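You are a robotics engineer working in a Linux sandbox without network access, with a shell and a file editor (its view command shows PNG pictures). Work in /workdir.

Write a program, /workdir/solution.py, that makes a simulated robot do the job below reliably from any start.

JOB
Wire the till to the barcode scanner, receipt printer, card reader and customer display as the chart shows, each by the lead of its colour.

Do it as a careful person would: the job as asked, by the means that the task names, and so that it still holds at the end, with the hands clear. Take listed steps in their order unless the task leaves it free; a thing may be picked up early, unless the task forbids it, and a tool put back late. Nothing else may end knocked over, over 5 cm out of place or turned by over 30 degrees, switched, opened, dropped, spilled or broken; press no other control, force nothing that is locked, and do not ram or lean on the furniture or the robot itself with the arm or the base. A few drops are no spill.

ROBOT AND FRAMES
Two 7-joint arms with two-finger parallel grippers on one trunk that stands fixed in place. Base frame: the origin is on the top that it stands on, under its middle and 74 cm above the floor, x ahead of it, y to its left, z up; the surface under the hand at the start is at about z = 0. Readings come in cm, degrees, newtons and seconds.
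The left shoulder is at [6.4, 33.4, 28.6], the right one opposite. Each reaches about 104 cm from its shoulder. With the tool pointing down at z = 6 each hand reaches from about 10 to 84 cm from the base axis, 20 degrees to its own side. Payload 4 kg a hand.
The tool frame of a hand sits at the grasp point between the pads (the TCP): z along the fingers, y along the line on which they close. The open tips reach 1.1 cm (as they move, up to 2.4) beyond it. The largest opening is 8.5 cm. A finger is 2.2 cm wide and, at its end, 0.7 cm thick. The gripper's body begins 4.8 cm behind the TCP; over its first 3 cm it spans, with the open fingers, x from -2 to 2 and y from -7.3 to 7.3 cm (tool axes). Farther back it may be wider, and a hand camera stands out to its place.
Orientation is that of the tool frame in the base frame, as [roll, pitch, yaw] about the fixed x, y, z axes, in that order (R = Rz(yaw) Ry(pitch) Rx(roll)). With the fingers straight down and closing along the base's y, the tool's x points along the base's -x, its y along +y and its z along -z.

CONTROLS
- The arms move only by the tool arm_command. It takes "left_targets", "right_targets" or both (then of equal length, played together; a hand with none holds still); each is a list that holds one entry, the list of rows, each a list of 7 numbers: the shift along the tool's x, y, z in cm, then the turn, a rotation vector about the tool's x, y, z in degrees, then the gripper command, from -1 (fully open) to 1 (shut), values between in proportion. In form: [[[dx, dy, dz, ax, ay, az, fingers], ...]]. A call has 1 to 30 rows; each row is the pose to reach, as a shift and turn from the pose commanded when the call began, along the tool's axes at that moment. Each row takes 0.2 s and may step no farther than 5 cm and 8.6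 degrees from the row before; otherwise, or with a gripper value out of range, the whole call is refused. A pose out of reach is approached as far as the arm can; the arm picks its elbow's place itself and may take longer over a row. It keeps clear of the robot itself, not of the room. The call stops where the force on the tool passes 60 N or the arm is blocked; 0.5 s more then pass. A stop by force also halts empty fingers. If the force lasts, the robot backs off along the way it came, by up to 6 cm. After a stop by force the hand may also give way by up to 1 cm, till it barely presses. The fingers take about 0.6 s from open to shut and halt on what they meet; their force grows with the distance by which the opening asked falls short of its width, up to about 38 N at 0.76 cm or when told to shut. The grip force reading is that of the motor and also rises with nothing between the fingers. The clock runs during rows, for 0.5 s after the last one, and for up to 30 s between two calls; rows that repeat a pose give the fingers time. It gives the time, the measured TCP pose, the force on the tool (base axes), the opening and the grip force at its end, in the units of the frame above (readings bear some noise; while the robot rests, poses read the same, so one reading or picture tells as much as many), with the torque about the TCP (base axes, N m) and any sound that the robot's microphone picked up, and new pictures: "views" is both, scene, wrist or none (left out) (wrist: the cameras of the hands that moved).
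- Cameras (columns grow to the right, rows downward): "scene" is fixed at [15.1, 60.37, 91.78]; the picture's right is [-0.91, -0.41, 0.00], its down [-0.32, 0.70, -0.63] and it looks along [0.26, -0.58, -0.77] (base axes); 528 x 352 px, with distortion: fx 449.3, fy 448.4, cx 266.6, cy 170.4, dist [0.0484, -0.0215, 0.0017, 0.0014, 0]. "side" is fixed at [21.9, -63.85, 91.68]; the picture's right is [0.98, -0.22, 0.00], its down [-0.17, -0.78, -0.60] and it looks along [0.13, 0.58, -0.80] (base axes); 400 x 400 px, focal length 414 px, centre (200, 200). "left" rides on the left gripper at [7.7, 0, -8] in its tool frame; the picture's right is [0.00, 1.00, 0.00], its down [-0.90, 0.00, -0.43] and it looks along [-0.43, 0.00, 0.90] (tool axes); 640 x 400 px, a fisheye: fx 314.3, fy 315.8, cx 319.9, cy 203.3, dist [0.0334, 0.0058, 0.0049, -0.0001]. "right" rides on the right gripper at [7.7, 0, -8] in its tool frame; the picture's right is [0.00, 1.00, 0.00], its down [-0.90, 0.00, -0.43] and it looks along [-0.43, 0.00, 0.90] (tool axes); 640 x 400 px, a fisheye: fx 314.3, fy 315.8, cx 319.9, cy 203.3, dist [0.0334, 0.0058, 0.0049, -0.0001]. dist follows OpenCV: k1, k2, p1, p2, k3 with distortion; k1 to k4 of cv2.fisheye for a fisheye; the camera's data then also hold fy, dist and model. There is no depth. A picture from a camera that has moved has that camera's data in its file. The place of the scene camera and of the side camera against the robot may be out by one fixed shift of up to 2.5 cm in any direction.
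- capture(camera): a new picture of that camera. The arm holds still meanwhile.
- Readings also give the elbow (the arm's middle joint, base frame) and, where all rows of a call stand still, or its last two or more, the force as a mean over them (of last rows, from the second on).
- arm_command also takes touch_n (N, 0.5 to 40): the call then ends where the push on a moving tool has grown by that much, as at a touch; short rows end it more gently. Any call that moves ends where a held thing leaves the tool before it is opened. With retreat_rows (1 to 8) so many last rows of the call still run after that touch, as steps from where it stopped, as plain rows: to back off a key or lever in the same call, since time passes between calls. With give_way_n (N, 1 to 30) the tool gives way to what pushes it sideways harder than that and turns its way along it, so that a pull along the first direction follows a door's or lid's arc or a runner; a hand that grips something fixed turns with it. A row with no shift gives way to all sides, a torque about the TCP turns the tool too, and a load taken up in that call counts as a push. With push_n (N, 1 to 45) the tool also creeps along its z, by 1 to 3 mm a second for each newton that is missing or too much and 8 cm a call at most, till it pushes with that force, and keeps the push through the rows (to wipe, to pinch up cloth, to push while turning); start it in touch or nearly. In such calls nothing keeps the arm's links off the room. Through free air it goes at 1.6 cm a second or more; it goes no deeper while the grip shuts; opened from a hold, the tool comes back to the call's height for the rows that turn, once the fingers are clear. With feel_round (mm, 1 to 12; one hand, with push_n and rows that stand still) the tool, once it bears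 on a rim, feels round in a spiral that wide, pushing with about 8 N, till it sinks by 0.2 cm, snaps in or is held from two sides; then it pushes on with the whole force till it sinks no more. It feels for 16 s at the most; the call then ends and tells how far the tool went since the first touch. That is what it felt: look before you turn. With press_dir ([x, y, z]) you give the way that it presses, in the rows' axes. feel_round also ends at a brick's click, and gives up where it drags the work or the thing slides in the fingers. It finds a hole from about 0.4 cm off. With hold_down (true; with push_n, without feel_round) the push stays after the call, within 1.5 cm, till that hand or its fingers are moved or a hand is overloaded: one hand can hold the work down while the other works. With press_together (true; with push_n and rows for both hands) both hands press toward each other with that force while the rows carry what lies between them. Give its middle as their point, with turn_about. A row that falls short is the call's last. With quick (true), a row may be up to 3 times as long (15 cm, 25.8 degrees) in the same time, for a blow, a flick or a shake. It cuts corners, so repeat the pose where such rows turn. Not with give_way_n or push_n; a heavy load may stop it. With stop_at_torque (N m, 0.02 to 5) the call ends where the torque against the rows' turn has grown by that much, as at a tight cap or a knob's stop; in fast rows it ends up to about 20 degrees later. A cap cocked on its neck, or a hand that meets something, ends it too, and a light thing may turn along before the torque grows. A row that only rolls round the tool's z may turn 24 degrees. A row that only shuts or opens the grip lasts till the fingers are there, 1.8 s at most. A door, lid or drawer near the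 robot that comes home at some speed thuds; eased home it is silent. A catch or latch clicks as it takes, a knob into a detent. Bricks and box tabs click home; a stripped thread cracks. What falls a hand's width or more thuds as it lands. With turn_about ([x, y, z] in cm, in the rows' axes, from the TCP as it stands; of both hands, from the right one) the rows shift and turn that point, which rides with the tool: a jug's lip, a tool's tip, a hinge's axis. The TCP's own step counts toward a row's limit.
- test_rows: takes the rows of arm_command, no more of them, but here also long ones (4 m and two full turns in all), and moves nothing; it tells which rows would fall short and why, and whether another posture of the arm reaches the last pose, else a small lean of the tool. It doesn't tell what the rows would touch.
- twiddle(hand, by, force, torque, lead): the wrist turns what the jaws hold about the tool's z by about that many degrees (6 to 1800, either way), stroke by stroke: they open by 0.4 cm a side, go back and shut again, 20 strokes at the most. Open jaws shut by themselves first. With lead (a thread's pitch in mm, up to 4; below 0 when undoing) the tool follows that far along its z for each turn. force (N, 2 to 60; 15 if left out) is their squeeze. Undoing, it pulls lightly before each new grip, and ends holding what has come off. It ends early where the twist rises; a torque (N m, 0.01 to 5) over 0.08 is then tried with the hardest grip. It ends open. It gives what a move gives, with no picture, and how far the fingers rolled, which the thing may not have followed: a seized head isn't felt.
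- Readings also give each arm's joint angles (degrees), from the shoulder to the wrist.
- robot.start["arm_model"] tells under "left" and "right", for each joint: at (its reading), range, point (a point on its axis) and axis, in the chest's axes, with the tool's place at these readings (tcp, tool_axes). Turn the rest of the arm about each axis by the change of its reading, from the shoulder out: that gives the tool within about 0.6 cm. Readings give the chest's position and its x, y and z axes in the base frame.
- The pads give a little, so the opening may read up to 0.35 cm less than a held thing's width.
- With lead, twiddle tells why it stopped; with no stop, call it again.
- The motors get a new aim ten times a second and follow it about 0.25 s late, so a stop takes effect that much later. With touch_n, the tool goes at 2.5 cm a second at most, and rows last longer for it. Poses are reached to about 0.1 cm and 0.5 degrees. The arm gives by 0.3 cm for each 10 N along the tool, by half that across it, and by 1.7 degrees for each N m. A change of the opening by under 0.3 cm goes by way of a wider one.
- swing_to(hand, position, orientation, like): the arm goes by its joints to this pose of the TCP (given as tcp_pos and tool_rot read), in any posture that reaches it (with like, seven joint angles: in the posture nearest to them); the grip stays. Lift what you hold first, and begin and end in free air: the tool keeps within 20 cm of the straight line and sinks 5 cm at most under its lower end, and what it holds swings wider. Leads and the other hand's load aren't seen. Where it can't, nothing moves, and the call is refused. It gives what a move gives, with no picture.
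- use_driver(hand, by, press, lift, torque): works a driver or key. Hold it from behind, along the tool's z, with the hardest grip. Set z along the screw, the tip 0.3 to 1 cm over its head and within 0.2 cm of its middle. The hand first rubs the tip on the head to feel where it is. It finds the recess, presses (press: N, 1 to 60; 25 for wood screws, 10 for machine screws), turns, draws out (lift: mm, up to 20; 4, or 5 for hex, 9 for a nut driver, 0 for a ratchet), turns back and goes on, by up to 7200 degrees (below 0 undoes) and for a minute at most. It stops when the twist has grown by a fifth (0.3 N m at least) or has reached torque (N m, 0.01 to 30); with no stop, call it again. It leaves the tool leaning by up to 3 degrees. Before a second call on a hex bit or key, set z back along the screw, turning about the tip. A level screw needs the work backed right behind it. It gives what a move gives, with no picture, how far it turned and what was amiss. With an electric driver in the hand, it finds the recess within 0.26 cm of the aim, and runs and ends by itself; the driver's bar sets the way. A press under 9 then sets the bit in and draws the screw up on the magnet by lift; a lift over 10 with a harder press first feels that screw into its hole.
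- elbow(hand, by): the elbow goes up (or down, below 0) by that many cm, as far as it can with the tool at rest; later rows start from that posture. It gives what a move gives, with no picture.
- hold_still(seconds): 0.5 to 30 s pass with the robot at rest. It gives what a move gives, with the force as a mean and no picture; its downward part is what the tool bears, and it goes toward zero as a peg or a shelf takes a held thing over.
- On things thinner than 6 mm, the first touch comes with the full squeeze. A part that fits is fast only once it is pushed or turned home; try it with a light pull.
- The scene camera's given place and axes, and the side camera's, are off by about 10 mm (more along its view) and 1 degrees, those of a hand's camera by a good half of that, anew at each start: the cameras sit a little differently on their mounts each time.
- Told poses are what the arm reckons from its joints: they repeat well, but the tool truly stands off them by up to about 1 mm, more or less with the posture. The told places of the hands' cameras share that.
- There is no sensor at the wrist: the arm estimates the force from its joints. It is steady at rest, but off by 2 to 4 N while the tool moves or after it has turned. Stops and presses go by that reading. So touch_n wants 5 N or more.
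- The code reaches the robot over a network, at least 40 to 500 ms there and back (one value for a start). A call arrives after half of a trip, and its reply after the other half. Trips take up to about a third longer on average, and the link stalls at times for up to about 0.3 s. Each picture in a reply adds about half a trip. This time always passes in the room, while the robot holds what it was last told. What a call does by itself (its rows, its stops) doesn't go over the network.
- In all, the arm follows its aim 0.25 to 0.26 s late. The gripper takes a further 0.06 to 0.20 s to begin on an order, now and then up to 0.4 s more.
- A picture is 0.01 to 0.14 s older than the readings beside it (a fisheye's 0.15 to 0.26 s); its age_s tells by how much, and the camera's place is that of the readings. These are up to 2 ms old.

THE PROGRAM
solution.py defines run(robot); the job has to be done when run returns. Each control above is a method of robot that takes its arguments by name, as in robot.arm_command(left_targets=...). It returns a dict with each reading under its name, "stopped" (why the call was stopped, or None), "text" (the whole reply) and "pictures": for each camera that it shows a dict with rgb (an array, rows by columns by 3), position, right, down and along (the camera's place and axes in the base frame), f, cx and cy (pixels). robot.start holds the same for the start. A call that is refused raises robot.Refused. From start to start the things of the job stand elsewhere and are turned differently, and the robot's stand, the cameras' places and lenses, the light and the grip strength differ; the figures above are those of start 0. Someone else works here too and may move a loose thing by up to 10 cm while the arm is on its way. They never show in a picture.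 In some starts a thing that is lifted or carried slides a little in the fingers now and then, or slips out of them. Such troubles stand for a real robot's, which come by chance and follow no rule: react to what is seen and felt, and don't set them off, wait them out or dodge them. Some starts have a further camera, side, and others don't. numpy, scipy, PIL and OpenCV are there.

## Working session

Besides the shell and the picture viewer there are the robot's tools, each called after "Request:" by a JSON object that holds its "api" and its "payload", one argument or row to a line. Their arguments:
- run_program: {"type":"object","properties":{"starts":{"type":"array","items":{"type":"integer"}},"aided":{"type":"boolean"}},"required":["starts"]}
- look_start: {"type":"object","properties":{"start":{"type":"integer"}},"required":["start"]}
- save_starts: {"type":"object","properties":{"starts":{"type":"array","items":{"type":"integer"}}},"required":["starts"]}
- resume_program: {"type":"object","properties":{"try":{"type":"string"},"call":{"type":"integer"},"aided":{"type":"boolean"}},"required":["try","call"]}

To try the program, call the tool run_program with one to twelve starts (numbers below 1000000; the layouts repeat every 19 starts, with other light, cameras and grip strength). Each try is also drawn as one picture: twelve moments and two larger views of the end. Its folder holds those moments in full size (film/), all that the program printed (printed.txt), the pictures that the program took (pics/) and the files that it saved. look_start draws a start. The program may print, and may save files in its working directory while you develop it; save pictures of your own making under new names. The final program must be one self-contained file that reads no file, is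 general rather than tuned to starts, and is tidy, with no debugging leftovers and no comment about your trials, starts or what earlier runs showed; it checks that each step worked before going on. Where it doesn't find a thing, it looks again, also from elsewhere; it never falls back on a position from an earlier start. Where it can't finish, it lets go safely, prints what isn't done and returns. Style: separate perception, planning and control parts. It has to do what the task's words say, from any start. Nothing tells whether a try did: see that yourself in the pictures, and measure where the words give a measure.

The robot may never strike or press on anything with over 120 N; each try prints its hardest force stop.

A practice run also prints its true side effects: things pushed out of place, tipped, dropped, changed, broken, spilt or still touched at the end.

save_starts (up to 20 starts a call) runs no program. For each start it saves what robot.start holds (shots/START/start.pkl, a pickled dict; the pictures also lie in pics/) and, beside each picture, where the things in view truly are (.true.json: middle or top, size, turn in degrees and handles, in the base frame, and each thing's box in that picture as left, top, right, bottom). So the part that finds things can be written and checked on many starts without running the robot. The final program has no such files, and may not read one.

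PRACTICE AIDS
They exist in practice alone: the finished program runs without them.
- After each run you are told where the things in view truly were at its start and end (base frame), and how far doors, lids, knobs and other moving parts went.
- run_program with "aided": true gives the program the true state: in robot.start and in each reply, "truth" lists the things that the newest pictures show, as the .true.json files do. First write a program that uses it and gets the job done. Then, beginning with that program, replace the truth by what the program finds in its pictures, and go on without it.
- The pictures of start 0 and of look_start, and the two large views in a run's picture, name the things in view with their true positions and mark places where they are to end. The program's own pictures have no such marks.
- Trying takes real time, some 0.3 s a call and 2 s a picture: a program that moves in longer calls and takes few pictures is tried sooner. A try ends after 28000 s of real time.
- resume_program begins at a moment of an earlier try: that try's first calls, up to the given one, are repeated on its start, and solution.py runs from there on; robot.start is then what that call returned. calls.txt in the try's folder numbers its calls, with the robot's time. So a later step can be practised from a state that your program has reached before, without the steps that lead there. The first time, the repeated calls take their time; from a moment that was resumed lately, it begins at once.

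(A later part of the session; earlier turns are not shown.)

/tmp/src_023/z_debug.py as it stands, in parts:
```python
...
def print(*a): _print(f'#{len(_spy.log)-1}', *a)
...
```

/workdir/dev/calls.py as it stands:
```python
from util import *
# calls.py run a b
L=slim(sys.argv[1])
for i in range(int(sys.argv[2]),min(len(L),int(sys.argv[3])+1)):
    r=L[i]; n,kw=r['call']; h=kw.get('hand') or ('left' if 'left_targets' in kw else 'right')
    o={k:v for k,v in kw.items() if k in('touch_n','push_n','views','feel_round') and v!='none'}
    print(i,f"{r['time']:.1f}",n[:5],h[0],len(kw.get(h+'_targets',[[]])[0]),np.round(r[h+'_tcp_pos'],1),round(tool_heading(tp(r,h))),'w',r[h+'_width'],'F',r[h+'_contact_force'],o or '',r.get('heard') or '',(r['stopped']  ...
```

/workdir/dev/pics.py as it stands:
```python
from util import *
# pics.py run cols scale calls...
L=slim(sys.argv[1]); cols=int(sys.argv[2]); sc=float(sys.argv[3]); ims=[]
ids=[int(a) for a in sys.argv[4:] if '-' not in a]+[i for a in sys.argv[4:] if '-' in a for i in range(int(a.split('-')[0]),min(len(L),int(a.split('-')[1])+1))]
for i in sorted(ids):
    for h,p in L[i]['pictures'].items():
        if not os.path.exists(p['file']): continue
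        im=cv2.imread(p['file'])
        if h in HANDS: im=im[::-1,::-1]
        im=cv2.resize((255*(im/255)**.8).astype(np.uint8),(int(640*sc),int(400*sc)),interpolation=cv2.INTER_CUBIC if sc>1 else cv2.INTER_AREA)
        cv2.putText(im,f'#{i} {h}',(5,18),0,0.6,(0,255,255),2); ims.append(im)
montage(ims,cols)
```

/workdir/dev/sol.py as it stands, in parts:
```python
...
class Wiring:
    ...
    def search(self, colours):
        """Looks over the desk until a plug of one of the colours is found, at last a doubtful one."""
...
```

View /workdir/runs/023_start132/film.png

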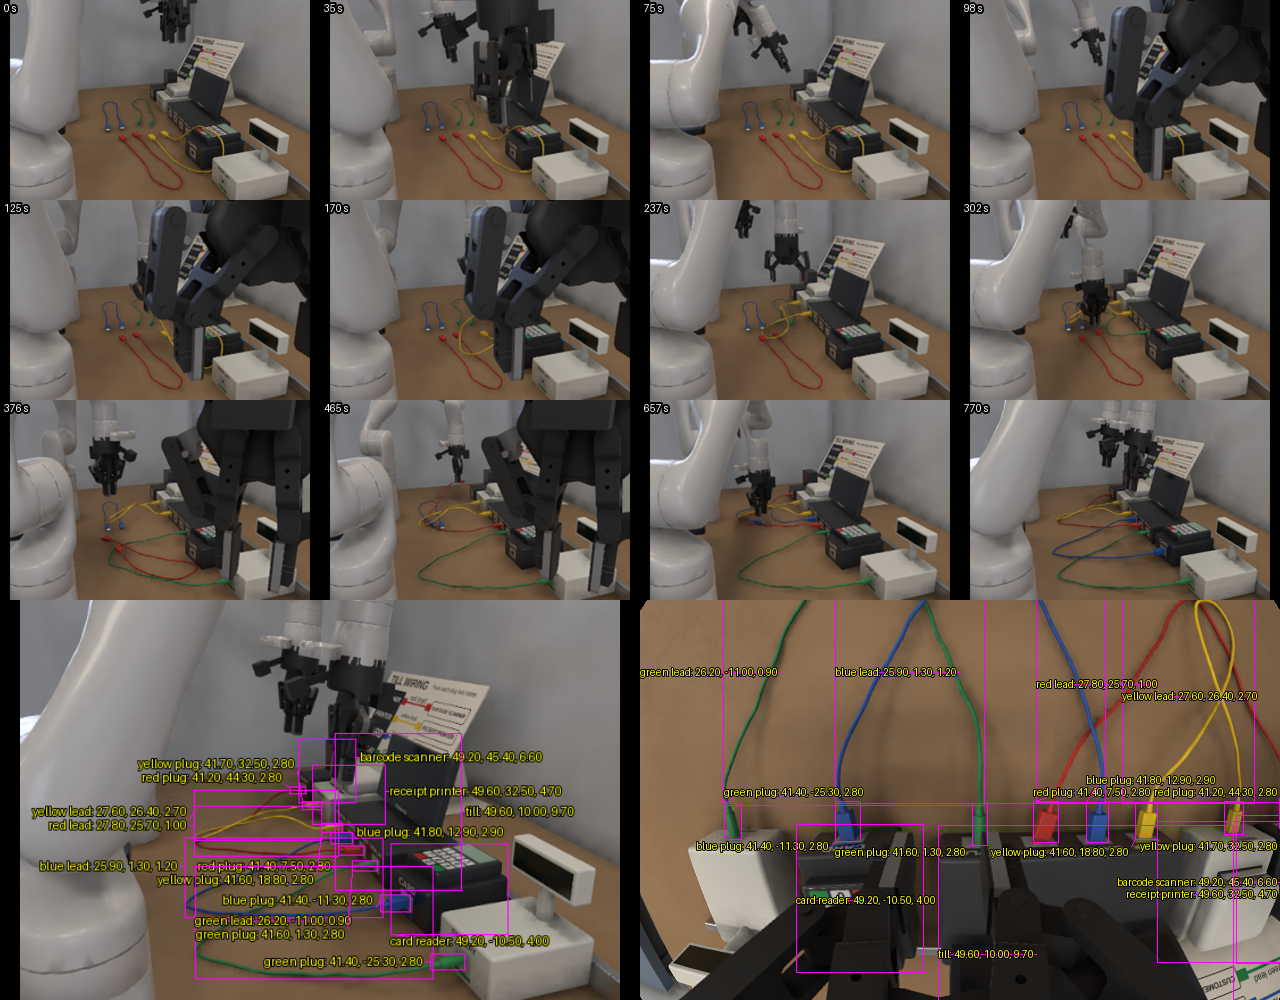

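```bash
cd /workdir && python dev/pics.py 23s132 4 0.55 202-318 && for s in 120 118 117; do ls -l --time-style=full-iso runs/023_start$s/pics | sed -n '2p;$p' | cut -c30-; done; python dev/calls.py 23s132 208 292 | cut -c1-170
```

```text
64 1970-01-01 00:00:00.000000000 +0000 000_left.json
84 1970-01-01 00:00:00.000000000 +0000 260_left.png
68 1970-01-01 00:00:00.000000000 +0000 000_left.json
53 1970-01-01 00:00:00.000000000 +0000 284_left.png
69 1970-01-01 00:00:00.000000000 +0000 000_left.json
02 1970-01-01 00:00:00.000000000 +0000 246_left.png
208 497.9 arm_c r 2 [24.4 13.8 18. ] -92 w 2.37 F [-1.1, 0.6, -2.2] {'views': 'wrist'}  
209 501.7 swing r 0 [24.5 23.7 18. ] -90 w 2.37 F [-2.0, 0.3, -1.8]   
210 503.8 arm_c r 7 [24.5 23.6  5.7] -90 w 2.37 F [-2.1, 1.1, -1.4]   
211 506.4 arm_c r 9 [24.5 23.6  2.4] -90 w 2.37 F [0.0, 0.6, -0.5] {'touch_n': 10.0}  
212 507.5 arm_c r 1 [24.5 23.6  2.4] -90 w 0.29 F [-0.1, 0.3, -0.4]   
213 509.6 arm_c r 4 [24.5 26.7  3.7] -90 w 0.29 F [1.0, -0.9, 0.1] {'touch_n': 9.0}  
214 514.4 arm_c r 11 [21.1 25.6  4.3] -30 w 0.29 F [0.7, -0.3, 0.4] {'touch_n': 9.0}  
215 518.8 arm_c r 6 [21.1 25.7  2.8] -30 w 0.29 F [-0.3, -0.8, 5.1] {'touch_n': 8.0}  
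216 525.6 arm_c r 1 [21.1 25.7  2.8] -30 w 1.48 F [0.0, 0.2, 1.4]   
217 527.0 arm_c r 3 [21.  25.7  8.5] -30 w 1.48 F [0.1, 0.3, -1.1]   
218 528.3 arm_c r 2 [21.  25.7  8.5] -30 w 1.48 F [0.1, 0.2, -0.9] {'views': 'wrist'}  
219 530.6 arm_c r 3 [21.4 25.5 17.8] -30 w 1.43 F [5.8, -2.2, -4.4]   
220 532.2 swing r 0 [29.6 20.6 18. ] -30 w 1.48 F [-0.3, -0.4, 0.6]   
221 533.6 arm_c r 2 [29.6 20.6 18. ] -30 w 1.48 F [-0.6, -0.4, 0.6] {'views': 'wrist'}  
222 543.5 swing r 0 [29.  24.6 17.9] 41 w 1.48 F [1.2, -2.9, 1.2]   
223 544.9 arm_c r 2 [29.  24.6 18. ] 41 w 1.48 F [1.3, -2.9, 1.3] {'views': 'wrist'}  
224 557.7 swing r 0 [27.3 20.5 18. ] -49 w 1.48 F [0.4, 0.4, -0.2]   
225 560.2 arm_c r 6 [27.3 20.5  6.2] -49 w 2.39 F [-0.2, 0.1, 0.3]   
226 562.9 arm_c r 9 [27.3 20.6  2.8] -50 w 2.39 F [0.6, 0.0, 0.5] {'touch_n': 10.0}  
227 564.3 arm_c r 1 [27.3 20.6  2.9] -50 w 1.61 F [0.5, 0.0, 0.4]   
228 565.6 arm_c r 1 [27.3 20.6  2.9] -50 w 1.61 F [0.6, 0.0, 0.5]   
229 567.0 arm_c r 2 [27.4 20.5  4. ] -50 w 1.61 F [-0.8, 0.5, -1.6] {'touch_n': 9.0}  
230 568.8 arm_c r 3 [27.3 20.5  6. ] -49 w 1.61 F [0.5, -0.3, -1.2] {'touch_n': 9.0}  
231 572.9 arm_c r 9 [28.8 12.7  5.9] -50 w 1.61 F [0.0, 0.4, 0.2] {'touch_n': 9.0}  
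232 575.5 arm_c r 7 [28.8 12.6  3. ] -49 w 1.61 F [0.0, -0.4, 2.1] {'touch_n': 8.0}  
233 577.3 arm_c r 1 [28.8 12.6  3. ] -49 w 2.81 F [0.0, -0.6, 1.1]   
234 579.1 arm_c r 4 [28.8 12.6  9. ] -49 w 2.81 F [-0.2, -0.7, -0.2]   
235 580.4 arm_c r 2 [28.8 12.6  8.9] -49 w 2.81 F [0.0, -0.9, 0.2] {'views': 'wrist'}  
236 582.6 arm_c r 3 [28.8 12.6 18.1] -49 w 2.81 F [-0.9, 0.0, 0.2]   
237 584.0 swing r 0 [30.3 11.  18.1] -50 w 2.81 F [-0.3, 0.7, 1.9]   
238 585.4 arm_c r 2 [30.2 11.  18. ] -50 w 2.81 F [-0.1, 0.8, 1.9] {'views': 'wrist'}  
239 590.1 arm_c r 8 [27.1 14.2  8.4] -52 w 3.2 F [-0.8, -0.7, 1.5]   
240 591.9 arm_c r 2 [27.1 14.2  8.5] -52 w 3.2 F [-0.7, -0.8, 1.5] {'views': 'wrist'}  
241 594.1 arm_c r 3 [27.3 14.2  5.9] -53 w 3.2 F [0.3, 0.3, 0.8]   
242 596.9 arm_c r 9 [27.2 14.2  2.5] -53 w 3.2 F [0.4, -0.5, 0.9] {'touch_n': 10.0}  
243 598.5 arm_c r 1 [27.2 14.3  2.6] -53 w 1.61 F [0.3, -0.7, 0.0]   
244 599.9 arm_c r 1 [27.2 14.3  2.6] -53 w 1.61 F [0.2, -0.6, 0.1]   
245 601.2 arm_c r 2 [27.2 14.3  3.7] -53 w 1.61 F [0.4, -0.9, -0.5]   
246 603.2 arm_c r 5 [27.2 14.2 12. ] -53 w 1.61 F [-0.9, -0.5, 0.2]   
247 607.5 swing r 0 [35.9 19.8 18. ] 0 w 1.61 F [0.1, -0.8, 1.7]   
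248 608.8 arm_c r 2 [35.9 19.8 18. ] 0 w 1.61 F [0.2, -0.9, 1.6] {'views': 'wrist'}  
249 610.8 arm_c r 4 [37.7 12.8 10.6] 0 w 1.61 F [0.1, -1.2, 1.8]   
250 614.6 arm_c r 9 [38.4 12.9  4.6] 0 w 1.61 F [0.6, -0.3, 0.0] {'touch_n': 15.0}  
251 616.0 arm_c r 2 [38.4 12.9  4.7] 0 w 1.61 F [0.5, -0.2, -0.1] {'views': 'wrist'}  
252 618.2 arm_c r 5 [39.5 12.8  4.9] 0 w 1.61 F [0.9, -0.2, -0.4]   
253 620.4 arm_c r 6 [40.2 12.7  4.9] 0 w 1.61 F [1.3, -0.6, -0.3]   
254 623.0 arm_c r 8 [41.5 12.9  4.8] 0 w 1.61 F [-16.7, -2.3, 1.1] {'push_n': 20.0}  
255 626.0 arm_c r 8 [41.8 12.9  4.7] 0 w 1.61 F [-19.8, -2.1, 0.8] {'push_n': 20.0} snap 
256 627.7 arm_c r 1 [41.8 12.9  4.7] 0 w 2.81 F [0.6, -0.1, -0.5]   
257 629.5 arm_c r 4 [42.4 12.7 10.9] 0 w 2.81 F [0.2, -1.5, -1.8]   
258 631.3 arm_c r 4 [33.8 12.8 22. ] 0 w 2.81 F [0.8, -0.9, -0.5]   
259 632.7 arm_c r 2 [33.8 12.8 22. ] 0 w 2.81 F [0.1, -0.7, 0.0] {'views': 'wrist'}  
260 642.3 swing r 0 [26.7 18.4 18. ] -42 w 2.81 F [0.4, -0.6, -1.4]   
261 643.7 arm_c r 2 [26.7 18.4 18. ] -42 w 2.81 F [0.1, -0.2, -1.1] {'views': 'wrist'}  
262 649.7 arm_c r 8 [23.6 21.1  8.5] -42 w 3.2 F [-0.1, 0.9, -0.7]   
263 651.1 arm_c r 2 [23.6 21.1  8.5] -42 w 3.2 F [0.0, 0.9, -0.8] {'views': 'wrist'}  
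264 654.0 arm_c r 3 [23.6 21.1 18.1] -42 w 3.2 F [-0.2, 1.1, -1.7]   
265 655.3 swing r 0 [25. 20. 18.] -42 w 3.2 F [-0.7, 0.8, -1.4]   
266 657.4 arm_c r 6 [25.1 19.9  6.1] -41 w 3.2 F [0.0, -0.1, -1.3]   
267 660.6 arm_c r 9 [25.  19.9  2.8] -41 w 3.2 F [0.3, 0.0, 1.1] {'touch_n': 10.0}  
268 662.1 arm_c r 1 [25.  19.9  2.9] -41 w 1.61 F [0.1, 0.1, 1.2]   
269 663.6 arm_c r 1 [25.  19.9  2.9] -41 w 1.61 F [0.1, 0.2, 1.3]   
270 665.0 arm_c r 2 [25.1 20.   4.1] -41 w 1.61 F [-0.9, 0.0, -1.6] {'touch_n': 9.0}  
271 666.8 arm_c r 2 [25.  19.9  6. ] -41 w 1.61 F [-0.6, -0.2, -0.5] {'touch_n': 9.0}  
272 670.9 arm_c r 9 [27.7 12.3  5.8] -41 w 1.61 F [-0.2, 1.0, -0.1] {'touch_n': 9.0}  
273 673.3 arm_c r 7 [27.6 12.4  2.9] -41 w 1.61 F [0.6, -0.1, 1.0] {'touch_n': 8.0}  
274 674.6 arm_c r 1 [27.6 12.4  2.9] -41 w 2.81 F [0.8, 0.0, 1.1]   
275 676.2 arm_c r 3 [27.6 12.3  9. ] -41 w 2.81 F [0.6, 0.7, 0.7]   
276 677.5 arm_c r 2 [27.6 12.3  9. ] -41 w 2.81 F [0.4, 0.4, 0.5] {'views': 'wrist'}  
277 679.5 arm_c r 3 [27.6 12.3 18. ] -41 w 2.81 F [0.4, 0.0, -0.2]   
278 680.8 swing r 0 [29.3 10.9 18. ] -41 w 2.81 F [0.2, 0.8, 0.3]   
279 682.1 arm_c r 2 [29.3 10.9 18. ] -41 w 2.81 F [0.0, 0.7, 0.4] {'views': 'wrist'}  
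280 686.8 arm_c r 8 [25.9 13.5  8.5] -44 w 3.2 F [1.3, -0.5, 0.0]   
281 688.1 arm_c r 2 [25.9 13.6  8.5] -44 w 3.2 F [1.3, -0.4, -0.1] {'views': 'wrist'}  
282 690.1 arm_c r 3 [25.8 13.5  5.9] -44 w 3.2 F [0.4, -1.4, 0.6]   
283 692.9 arm_c r 9 [25.8 13.6  2.5] -44 w 3.2 F [0.3, 0.9, -0.2] {'touch_n': 10.0}  
284 694.9 arm_c r 1 [25.8 13.6  2.5] -44 w 1.61 F [0.2, 1.3, -0.5]   
285 696.2 arm_c r 1 [25.8 13.6  2.5] -44 w 1.61 F [0.2, 1.4, -0.4]   
286 697.5 arm_c r 2 [25.8 13.5  3.8] -44 w 1.61 F [0.1, 0.7, -1.8]   
287 699.4 arm_c r 5 [25.9 13.6 12. ] -44 w 1.61 F [-0.2, 1.3, -1.0]   
288 704.0 swing r 0 [31.6 -5.4 18. ] 6 w 1.61 F [1.2, -0.3, -0.3]   
289 705.4 arm_c r 2 [31.6 -5.4 18. ] 6 w 1.61 F [1.1, -0.4, -0.4] {'views': 'wrist'}  
290 707.4 arm_c r 4 [ 34.2 -12.3  10.6] 6 w 1.61 F [0.9, 0.5, 0.7]   
291 711.2 arm_c r 9 [ 34.8 -11.9   4.7] 6 w 1.61 F [0.1, -1.2, 0.5] {'touch_n': 15.0}  
292 712.5 arm_c r 2 [ 34.8 -11.9   4.7] 6 w 1.61 F [0.1, -0.9, 0.4] {'views': 'wrist'}  
```

View /tmp/a.png

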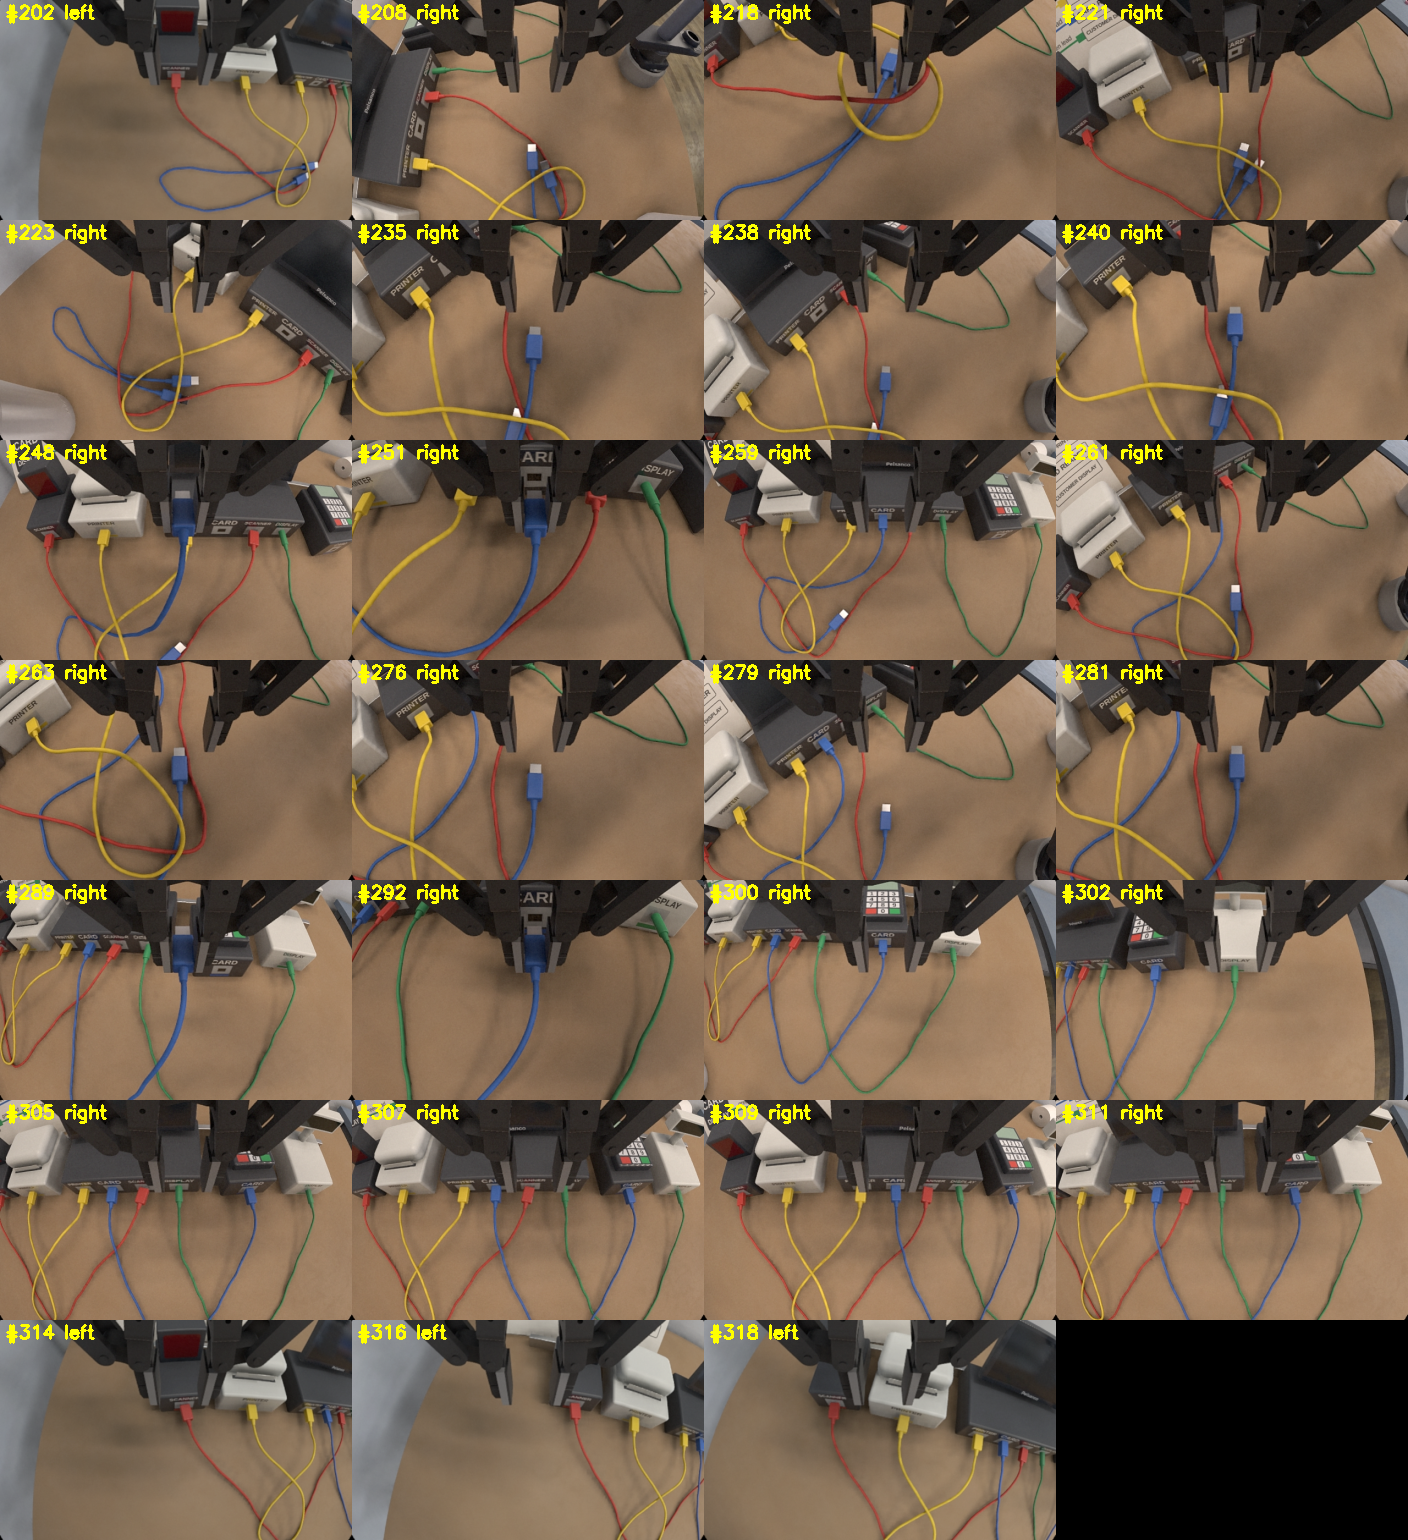

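```bash
cd /workdir && python dev/pics.py 23s132 2 1.2 208 218 221 223
```

```text
(no output)
```

View /tmp/a.png

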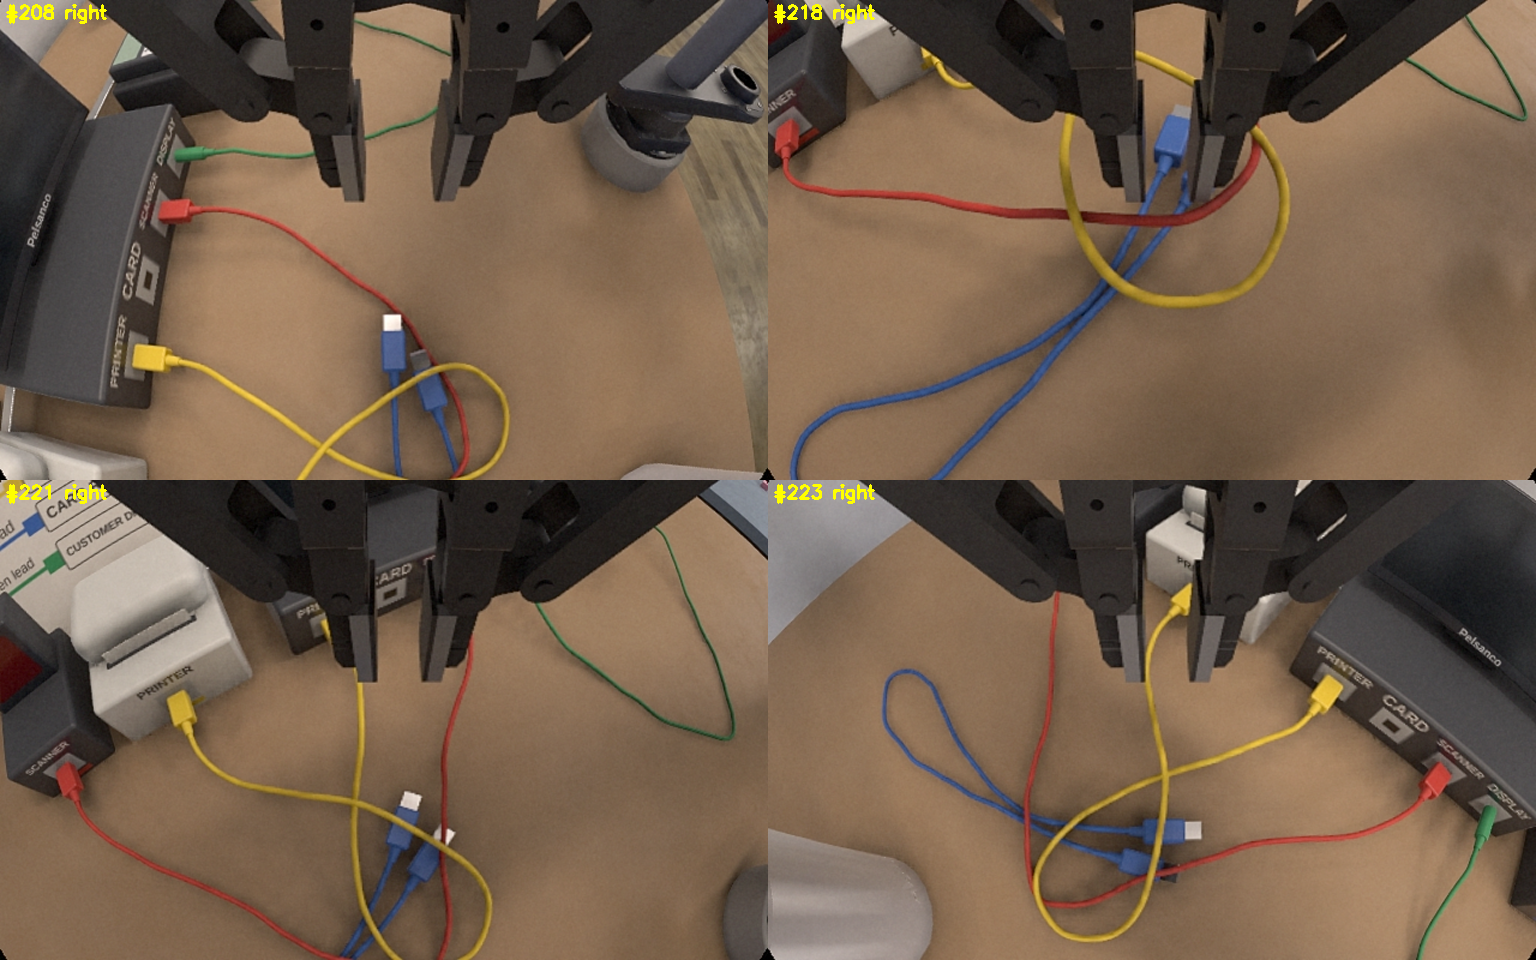

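```bash
cd /workdir && grep -v -e 'line up' -e 'sight True' -e '   push' -e 'survey view' runs/023_start128/printed.txt | cut -c1-150 | sed -n '10,135p'
```

```text
#34 ('green', 'till') [43.8 22.9  0.6] -144 0.93 ('right', 5.5)
#48   grip [-0.4  0.   0. ] 2.8 0.0 width 1.19
#55   slip [-0.02  0.51] 1.16
      #58 arm_command snap None
#62   check ('green', 'till') [-0.13  0.04  0.07]
#62 ('green', 'device') [40.7 27.   0.6] -126 0.94 ('right', 7.6)
#70   grip [-0.3  0.   0. ] 2.8 0.0 width 1.19
#79   slip [0.02 0.31] 1.16
      #82 arm_command snap None
#86   check ('green', 'device') [-0.15  0.01 -0.39]
#86 ('red', 'till') [24.3 14.3  0.5] 76 0.92 ('right', 6.7)
#95   grip [-1.3  0.   0. ] 3.3 0.14 width 1.71
#102   slip [-0.16  0.37] 1.71
      #105 arm_command snap None
#109   check ('red', 'till') [-0.28  0.05  0.56]
#109 ('red', 'device') [19.7 15.5  0.6] 57 0.94 None
#111   shift 0.28 [15.8 10.   2.4] [17.5  6.4  2.4] right 0.95
#115   grip [-6.4  0.1 -0. ] 1.6 0.19 width 0.32
      #118 arm_command None stopped in row 5 (right hand): the force on the tool changed by as much as was asked; the commanded pose now lies on the r
#121 ('red', 'device') [14.8 12.2  0.6] 116 0.72 None
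#125   stale [(array([13.4, 19.1,  0.6]), 81, 0.94)]
#125 ('red', 'device') [13.4 19.1  0.6] 81 0.94 None
#127   shift 0.0 [13.2 19.1  2.5] [24.  10.2  2.5] right 0.94
#138   grip [-0.3  0.  -0. ] 3.3 0.0 width 1.71
#145 ('red', 'device') [23.9 10.5  0.6] 116 0.72 ('left', 19.3)
#156   stale [(array([27.6, 12.7,  0.6]), 27, 0.94)]
#156 ('red', 'device') [27.6 12.7  0.6] 27 0.94 ('left', 11.2)
#164   grip [-0.7  0.  -0. ] 3.3 0.07 width 1.71
#172   slip [-0.17  4.18] 1.71
      #176 arm_command snap None
#180   check ('red', 'device') [ 0.09  0.04 -0.65]
#180 ('blue', 'till') [47.  38.5  0.7] -149 0.96 ('left', 8.2)
#191   grip [-0.3  0.   0. ] 3.2 0.14 width 1.59
#198   slip [-0.08 -3.07] 1.59
      #201 arm_command snap None
#205   check ('blue', 'till') [-0.27  0.1   0.33]
#205 ('blue', 'device') [51.3 30.7  0.7] -120 0.95 ('left', 6.0)
#213   grip [-0.4  0.  -0. ] 3.2 0.0 width 1.59
#221   slip [-0.15 -1.98] 1.59
      #224 arm_command snap None
#228   check ('blue', 'device') [-0.24  0.07 -0.07]
#228 ('yellow', 'till') [30.5 22.8  0.6] 20 0.86 ('right', 7.3)
#240   aside 1.208 True
#240   shift 0.23 [22.9 20.5  2.4] [21.3 16.9  2.4] right 0.9
#244   grip [ -7.6   0.7 -14.6] 1.6 0.02 width 0.35
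#250 ('yellow', 'till') [23.6 23.9  0.6] 80 0.72 ('right', 5.5)
#253   stale [(array([24.5, 24.1,  0.6]), 43, 0.93), (array([35.7, 20.2,  0.6]), 74, 0.91)]
#253 ('yellow', 'till') [24.5 24.1  0.6] 43 0.93 ('right', 4.2)
#261   grip [-0.7  0.  -0. ] 3.3 0.0 width 1.68
#268   slip [-0.18  1.21] 1.71
      #271 arm_command snap None
#275   check ('yellow', 'till') [-0.18  0.07  0.06]
#275 ('yellow', 'device') [35.7 20.4  0.6] 75 0.85 ('left', 11.0)
#286   shift 0.39 [25.7 21.9  2.4] [22.2 20.1  2.4] right 0.9
#297   grip [  -1.2   10.2 -108. ] 1.6 0.07 width 0.35
#303 ('yellow', 'device') [28.6 28.1  0.6] 135 0.72 None
#306   stale []
#316 search {'yellow'} [37. 19. 24.]
#316 ('yellow', 'device') [35.3 20.6  0.5] 44 0.84 ('left', 6.2)
#328   aside 0.872 True
#328   shift 0.87 [33.3 18.4  2.4] [32.  14.6  2.4] left 0.9
      #339 arm_command None stopped in row 9 (left hand): the force on the tool changed by as much as was asked; the commanded pose now lies on the ro
#340   grip [-2.9  0.  -3. ] 1.6 0.67 width 0.64
      #344 arm_command None stopped in row 6 (left hand): the force on the tool changed by as much as was asked; the commanded pose now lies on the ro
#347 ('yellow', 'device') [32.6 17.5  0.6] 79 0.72 ('left', 7.4)
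#350   stale [(array([34.3, 16.5,  0.6]), 34, 0.94)]
#350 ('yellow', 'device') [34.3 16.5  0.6] 34 0.94 ('left', 5.5)
#364   aside 0.857 True
#364   shift 0.66 [34.1 16.3  2.8] [31.5 10.9  2.8] right 0.93
#369   grip [-0.2 -0.2  0.4] 2.45 0.72 width 1.71
#376 ('yellow', 'device') [31.6 10.9  0.6] -1 0.72 ('left', 5.9)
#387   stale [(array([32.8, 14.5,  0.6]), 3, 0.93)]
#387 ('yellow', 'device') [32.8 14.5  0.6] 3 0.93 ('left', 4.4)
#395   grip [-1.  0. -0.] 3.3 0.62 width 1.8
      #397 arm_command pop None
#402   slip [-0.66  0.24] 1.8
#402   SETBACK the yellow plug has slipped in the fingers
#404   put away [42.1 27.9  0.6]
#414   check ('blue', 'device') [-0.04  0.02  0.19]
#414   check ('green', 'device') [ 0.1   0.09 -3.82]
#416   check ('green', 'till') [ 0.12  0.16 -3.63]
#416   check ('blue', 'till') [-0.06  0.09  0.3 ]
#416   check ('yellow', 'till') [0.06 0.12 0.29]
#418   check ('red', 'till') None
#421   check ('red', 'device') [ 0.01 -0.05  1.  ]
#421 ('yellow', 'device') [42.1 27.9  0.6] -47 0.72 ('left', 3.9)
#424   stale [(array([45.1, 29.3,  0.6]), -85, 0.82)]
#424 ('red', 'till') [42.6 21.   0.6] -93 0.93 ('left', 3.2)
#428   aside 2.335 True
#428   SETBACK there is no way to get at the red plug
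#428 ('yellow', 'device') [45.2 30.5  0.6] 82 0.77 ('left', 4.9)
#430   stale []
#432 search {'yellow'} [37. 19. 24.]
#432 ('red', 'till') [42.7 21.1  0.5] -96 0.89 ('left', 3.7)
#436   aside 2.335 True
#436   shift 2.34 [42.6 21.3  2.8] [31.6 20.9  2.8] left 0.92
#441   grip [-0.1  0.   0. ] 2.45 2.4 width 1.13
      #442 arm_command None stopped in row 4 (left hand): the force on the tool changed by as much as was asked; the commanded pose now lies on the ro
#446   SETBACK the red lead is caught
#447 ('yellow', 'device') [45.2 31.   0.6] 77 0.74 ('left', 5.5)
#449   stale [(array([45.5, 31.1,  0.6]), -41, 0.63)]
#449 ('yellow', 'device') [45.5 31.1  0.6] -41 0.63 ('left', 3.3)
#457   grip [-1.  0. -0.] 3.3 0.26 width 1.07
#457   handover None
#461   put away [43.9 35.   0.6]
#467   SETBACK there was no room to turn the yellow plug over
#468 ('red', 'till') [43.1 23.3  0.6] -74 0.84 ('left', 3.2)
#470   stale [(array([47.7, 30.7,  0.6]), -23, 0.82)]
#470 ('yellow', 'device') [43.9 35.   0.6] -38 0.72 ('left', 2.6)
#478   grip [-0.7  0.  -0. ] 3.3 0.84 width 0.43
#478   roll 77.90456472211224
#478   SETBACK the fingers don't hold the yellow plug by its sides
#480   put away [46.2 38.1  0.6]
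#487 ('red', 'till') [47.6 30.5  0.6] -24 0.81 ('left', 2.4)
#489   stale []
#491 search {'yellow'} [37. 19. 24.]
#493 search {'yellow'} [53. 35. 24.]
#493 ('red', 'till') [37.1 22.4  0.5] 45 0.65 ('left', 5.9)
#495   stale []
#495 ('yellow', 'device') [52.5 41.1  0.6] 54 0.83 ('left', 3.7)
#497   stale [(array([48.2, 35.7,  0.6]), -113, 0.91)]
#497 ('yellow', 'device') [48.2 35.7  0.6] -113 0.91 ('left', 4.4)
      #498 swing_to thud stopped (left hand): the held thing left the tool; the commanded pose is now the measured one
#498   SETBACK the left arm was stopped: stopped (left hand): the held thing left the tool; the commanded pose is now the measured one
#498 ('yellow', 'device') [48.2 35.7  0.6] -113 0.91 ('left', 3.1)
#500   stale [(array([40.4, 46.3,  0.6]), 21, 0.74)]
```

```bash
cd /workdir && python dev/pics.py 23s128 4 0.62 30-37 62 86 180 228-240 253 275-306 350 387-421
```

```text
(no output)
```

View /tmp/a.png

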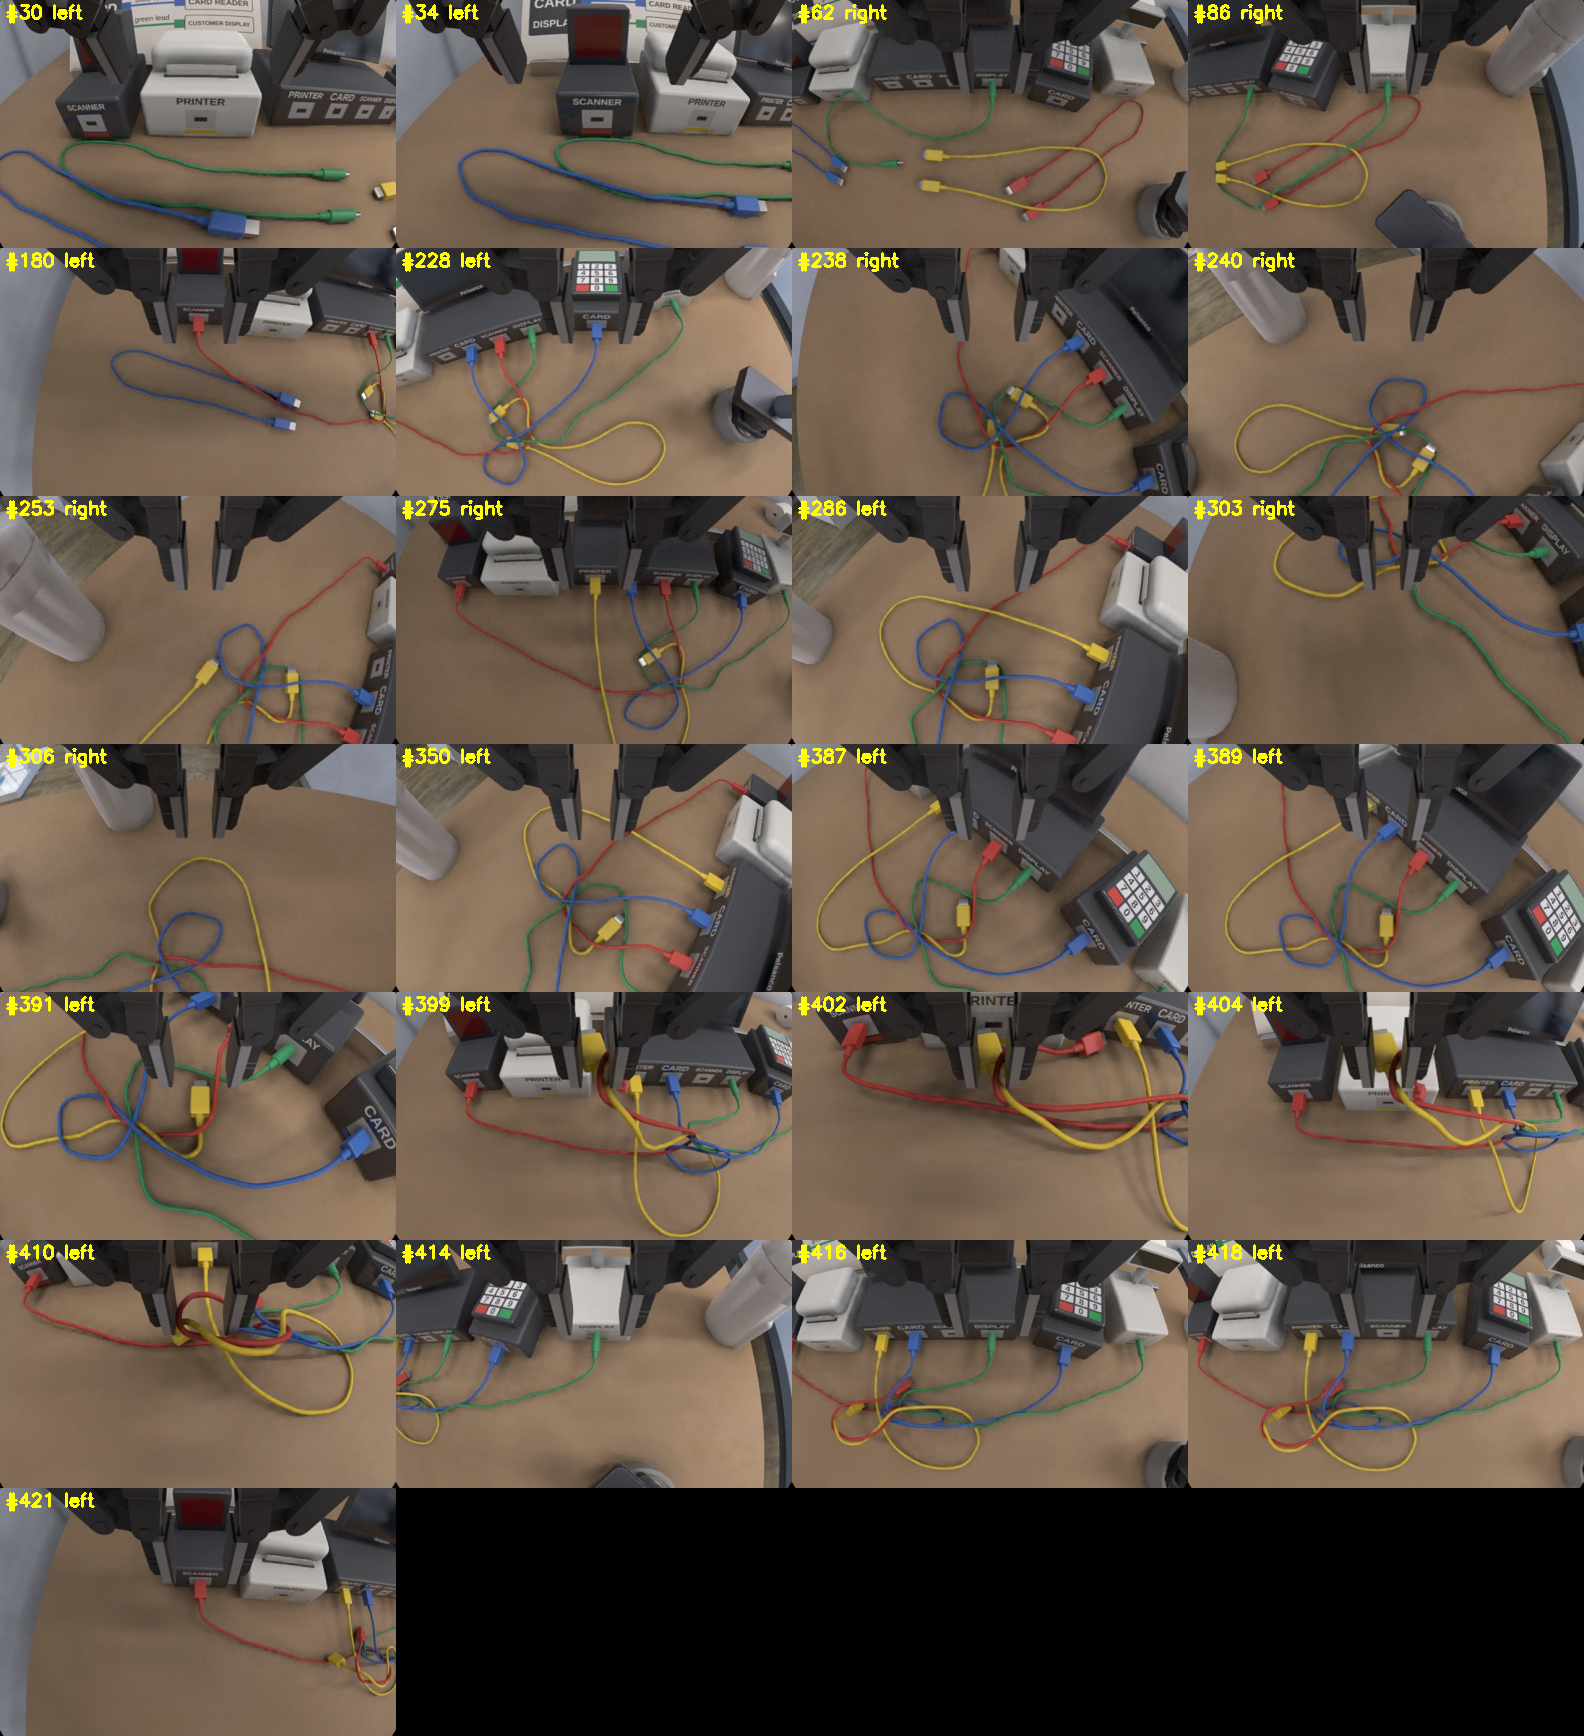

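View /workdir/runs/023_start128/film.png

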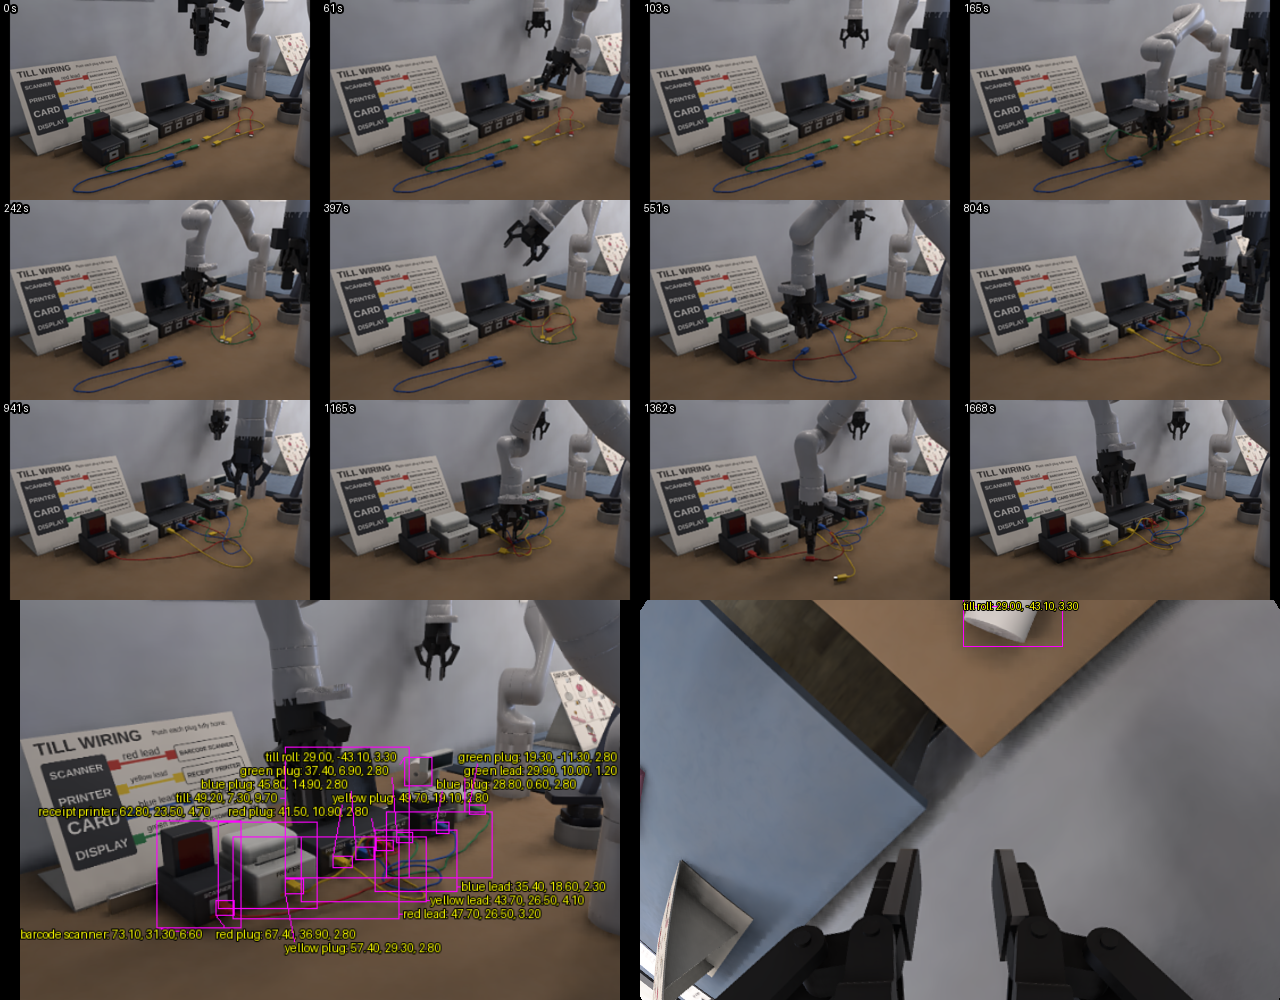

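```bash
cd /workdir && python - <<'E'
import glob,re,collections
W={'red':1.7,'yellow':1.7,'blue':1.6,'green':1.2}; H=collections.defaultdict(collections.Counter); odd=[]
for d in sorted(glob.glob('runs/01[2-9]_*')+glob.glob('runs/02*_*')):
    try: T=open(d+'/printed.txt').read().splitlines()
    except: continue
    shift=False
    for j,l in enumerate(T):
        m=re.match(r"#\d+ \('(\w+)', '\w+'\) \[",l)
        if m: shift=False; col=m[1]
        if '  shift' in l: shift=True
        m=re.search(r'#(\d+)\s+grip \[(.*?)\] ([\d.]+) ([\d.]+) width ([\d.]+)',l)
        if m and not shift:
            e=round(float(m[5])-W[col],2)
            if abs(e)<0.3: H[W[col]][e]+=1
            if 0.045<e<0.16 or -0.16<e<-0.055: odd.append((d[5:],m[1],col,e,m[4],' / '.join(x.split(None,1)[1][:38] for x in T[j+1:j+5] if 'sight' not in x and 'line' not in x)))
for k in H: print(k,sorted(H[k].items()))
for o in odd: print(o)
E
cat src/c_sockets.py | grep -n "views" 
```

```text
1.7 [(-0.04, 9), (-0.03, 15), (-0.02, 47), (-0.01, 3), (0.0, 2), (0.01, 42), (0.02, 68), (0.03, 56), (0.06, 1), (0.08, 1), (0.1, 3), (0.18, 2), (0.23, 1), (0.27, 1)]
1.2 [(-0.05, 20), (-0.04, 12), (-0.03, 9), (-0.01, 17), (0.0, 35), (0.01, 15), (0.02, 12), (0.04, 1), (0.08, 1)]
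1.6 [(-0.04, 1), (-0.02, 2), (-0.01, 15), (0.0, 76), (0.01, 23), (0.03, 1), (0.04, 4)]
('015_start45', '65', 'green', 0.08, '0.12', 'swing_to pop None / arm_command None stopped in row 4 (rig / SETBACK the right hand was held up on ')
('021_start102', '674', 'red', 0.1, '0.0', 'slip None 1.08 / SETBACK the red plug has slipped in th / put away [32.4 11.   0.6]')
('021_start104', '89', 'yellow', 0.06, '0.0', 'slip [-0.11 -0.95] 1.73 / arm_command snap None')
('023_start120', '205', 'red', 0.08, '1.1', 'slip [-0.48  3.79] 1.78 / arm_command snap None')
('023_start128', '395', 'yellow', 0.1, '0.62', 'arm_command pop None / slip [-0.66  0.24] 1.8 / SETBACK the yellow plug has slipped in')
('023_start128', '570', 'yellow', 0.1, '0.0', 'slip [-0.69 15.91] 1.8 / SETBACK the yellow plug has slipped in / put away [53.9 38.8  1. ]')
17:    views: list = field(default_factory=list, repr=False)
120:        shape = guess.shape if guess.views else min(
130:    socket = replace(socket, error=error, tint=logs[[0, 2]] - logs[1], views=[view])
198:    view = max(socket.views, key=worth)
```

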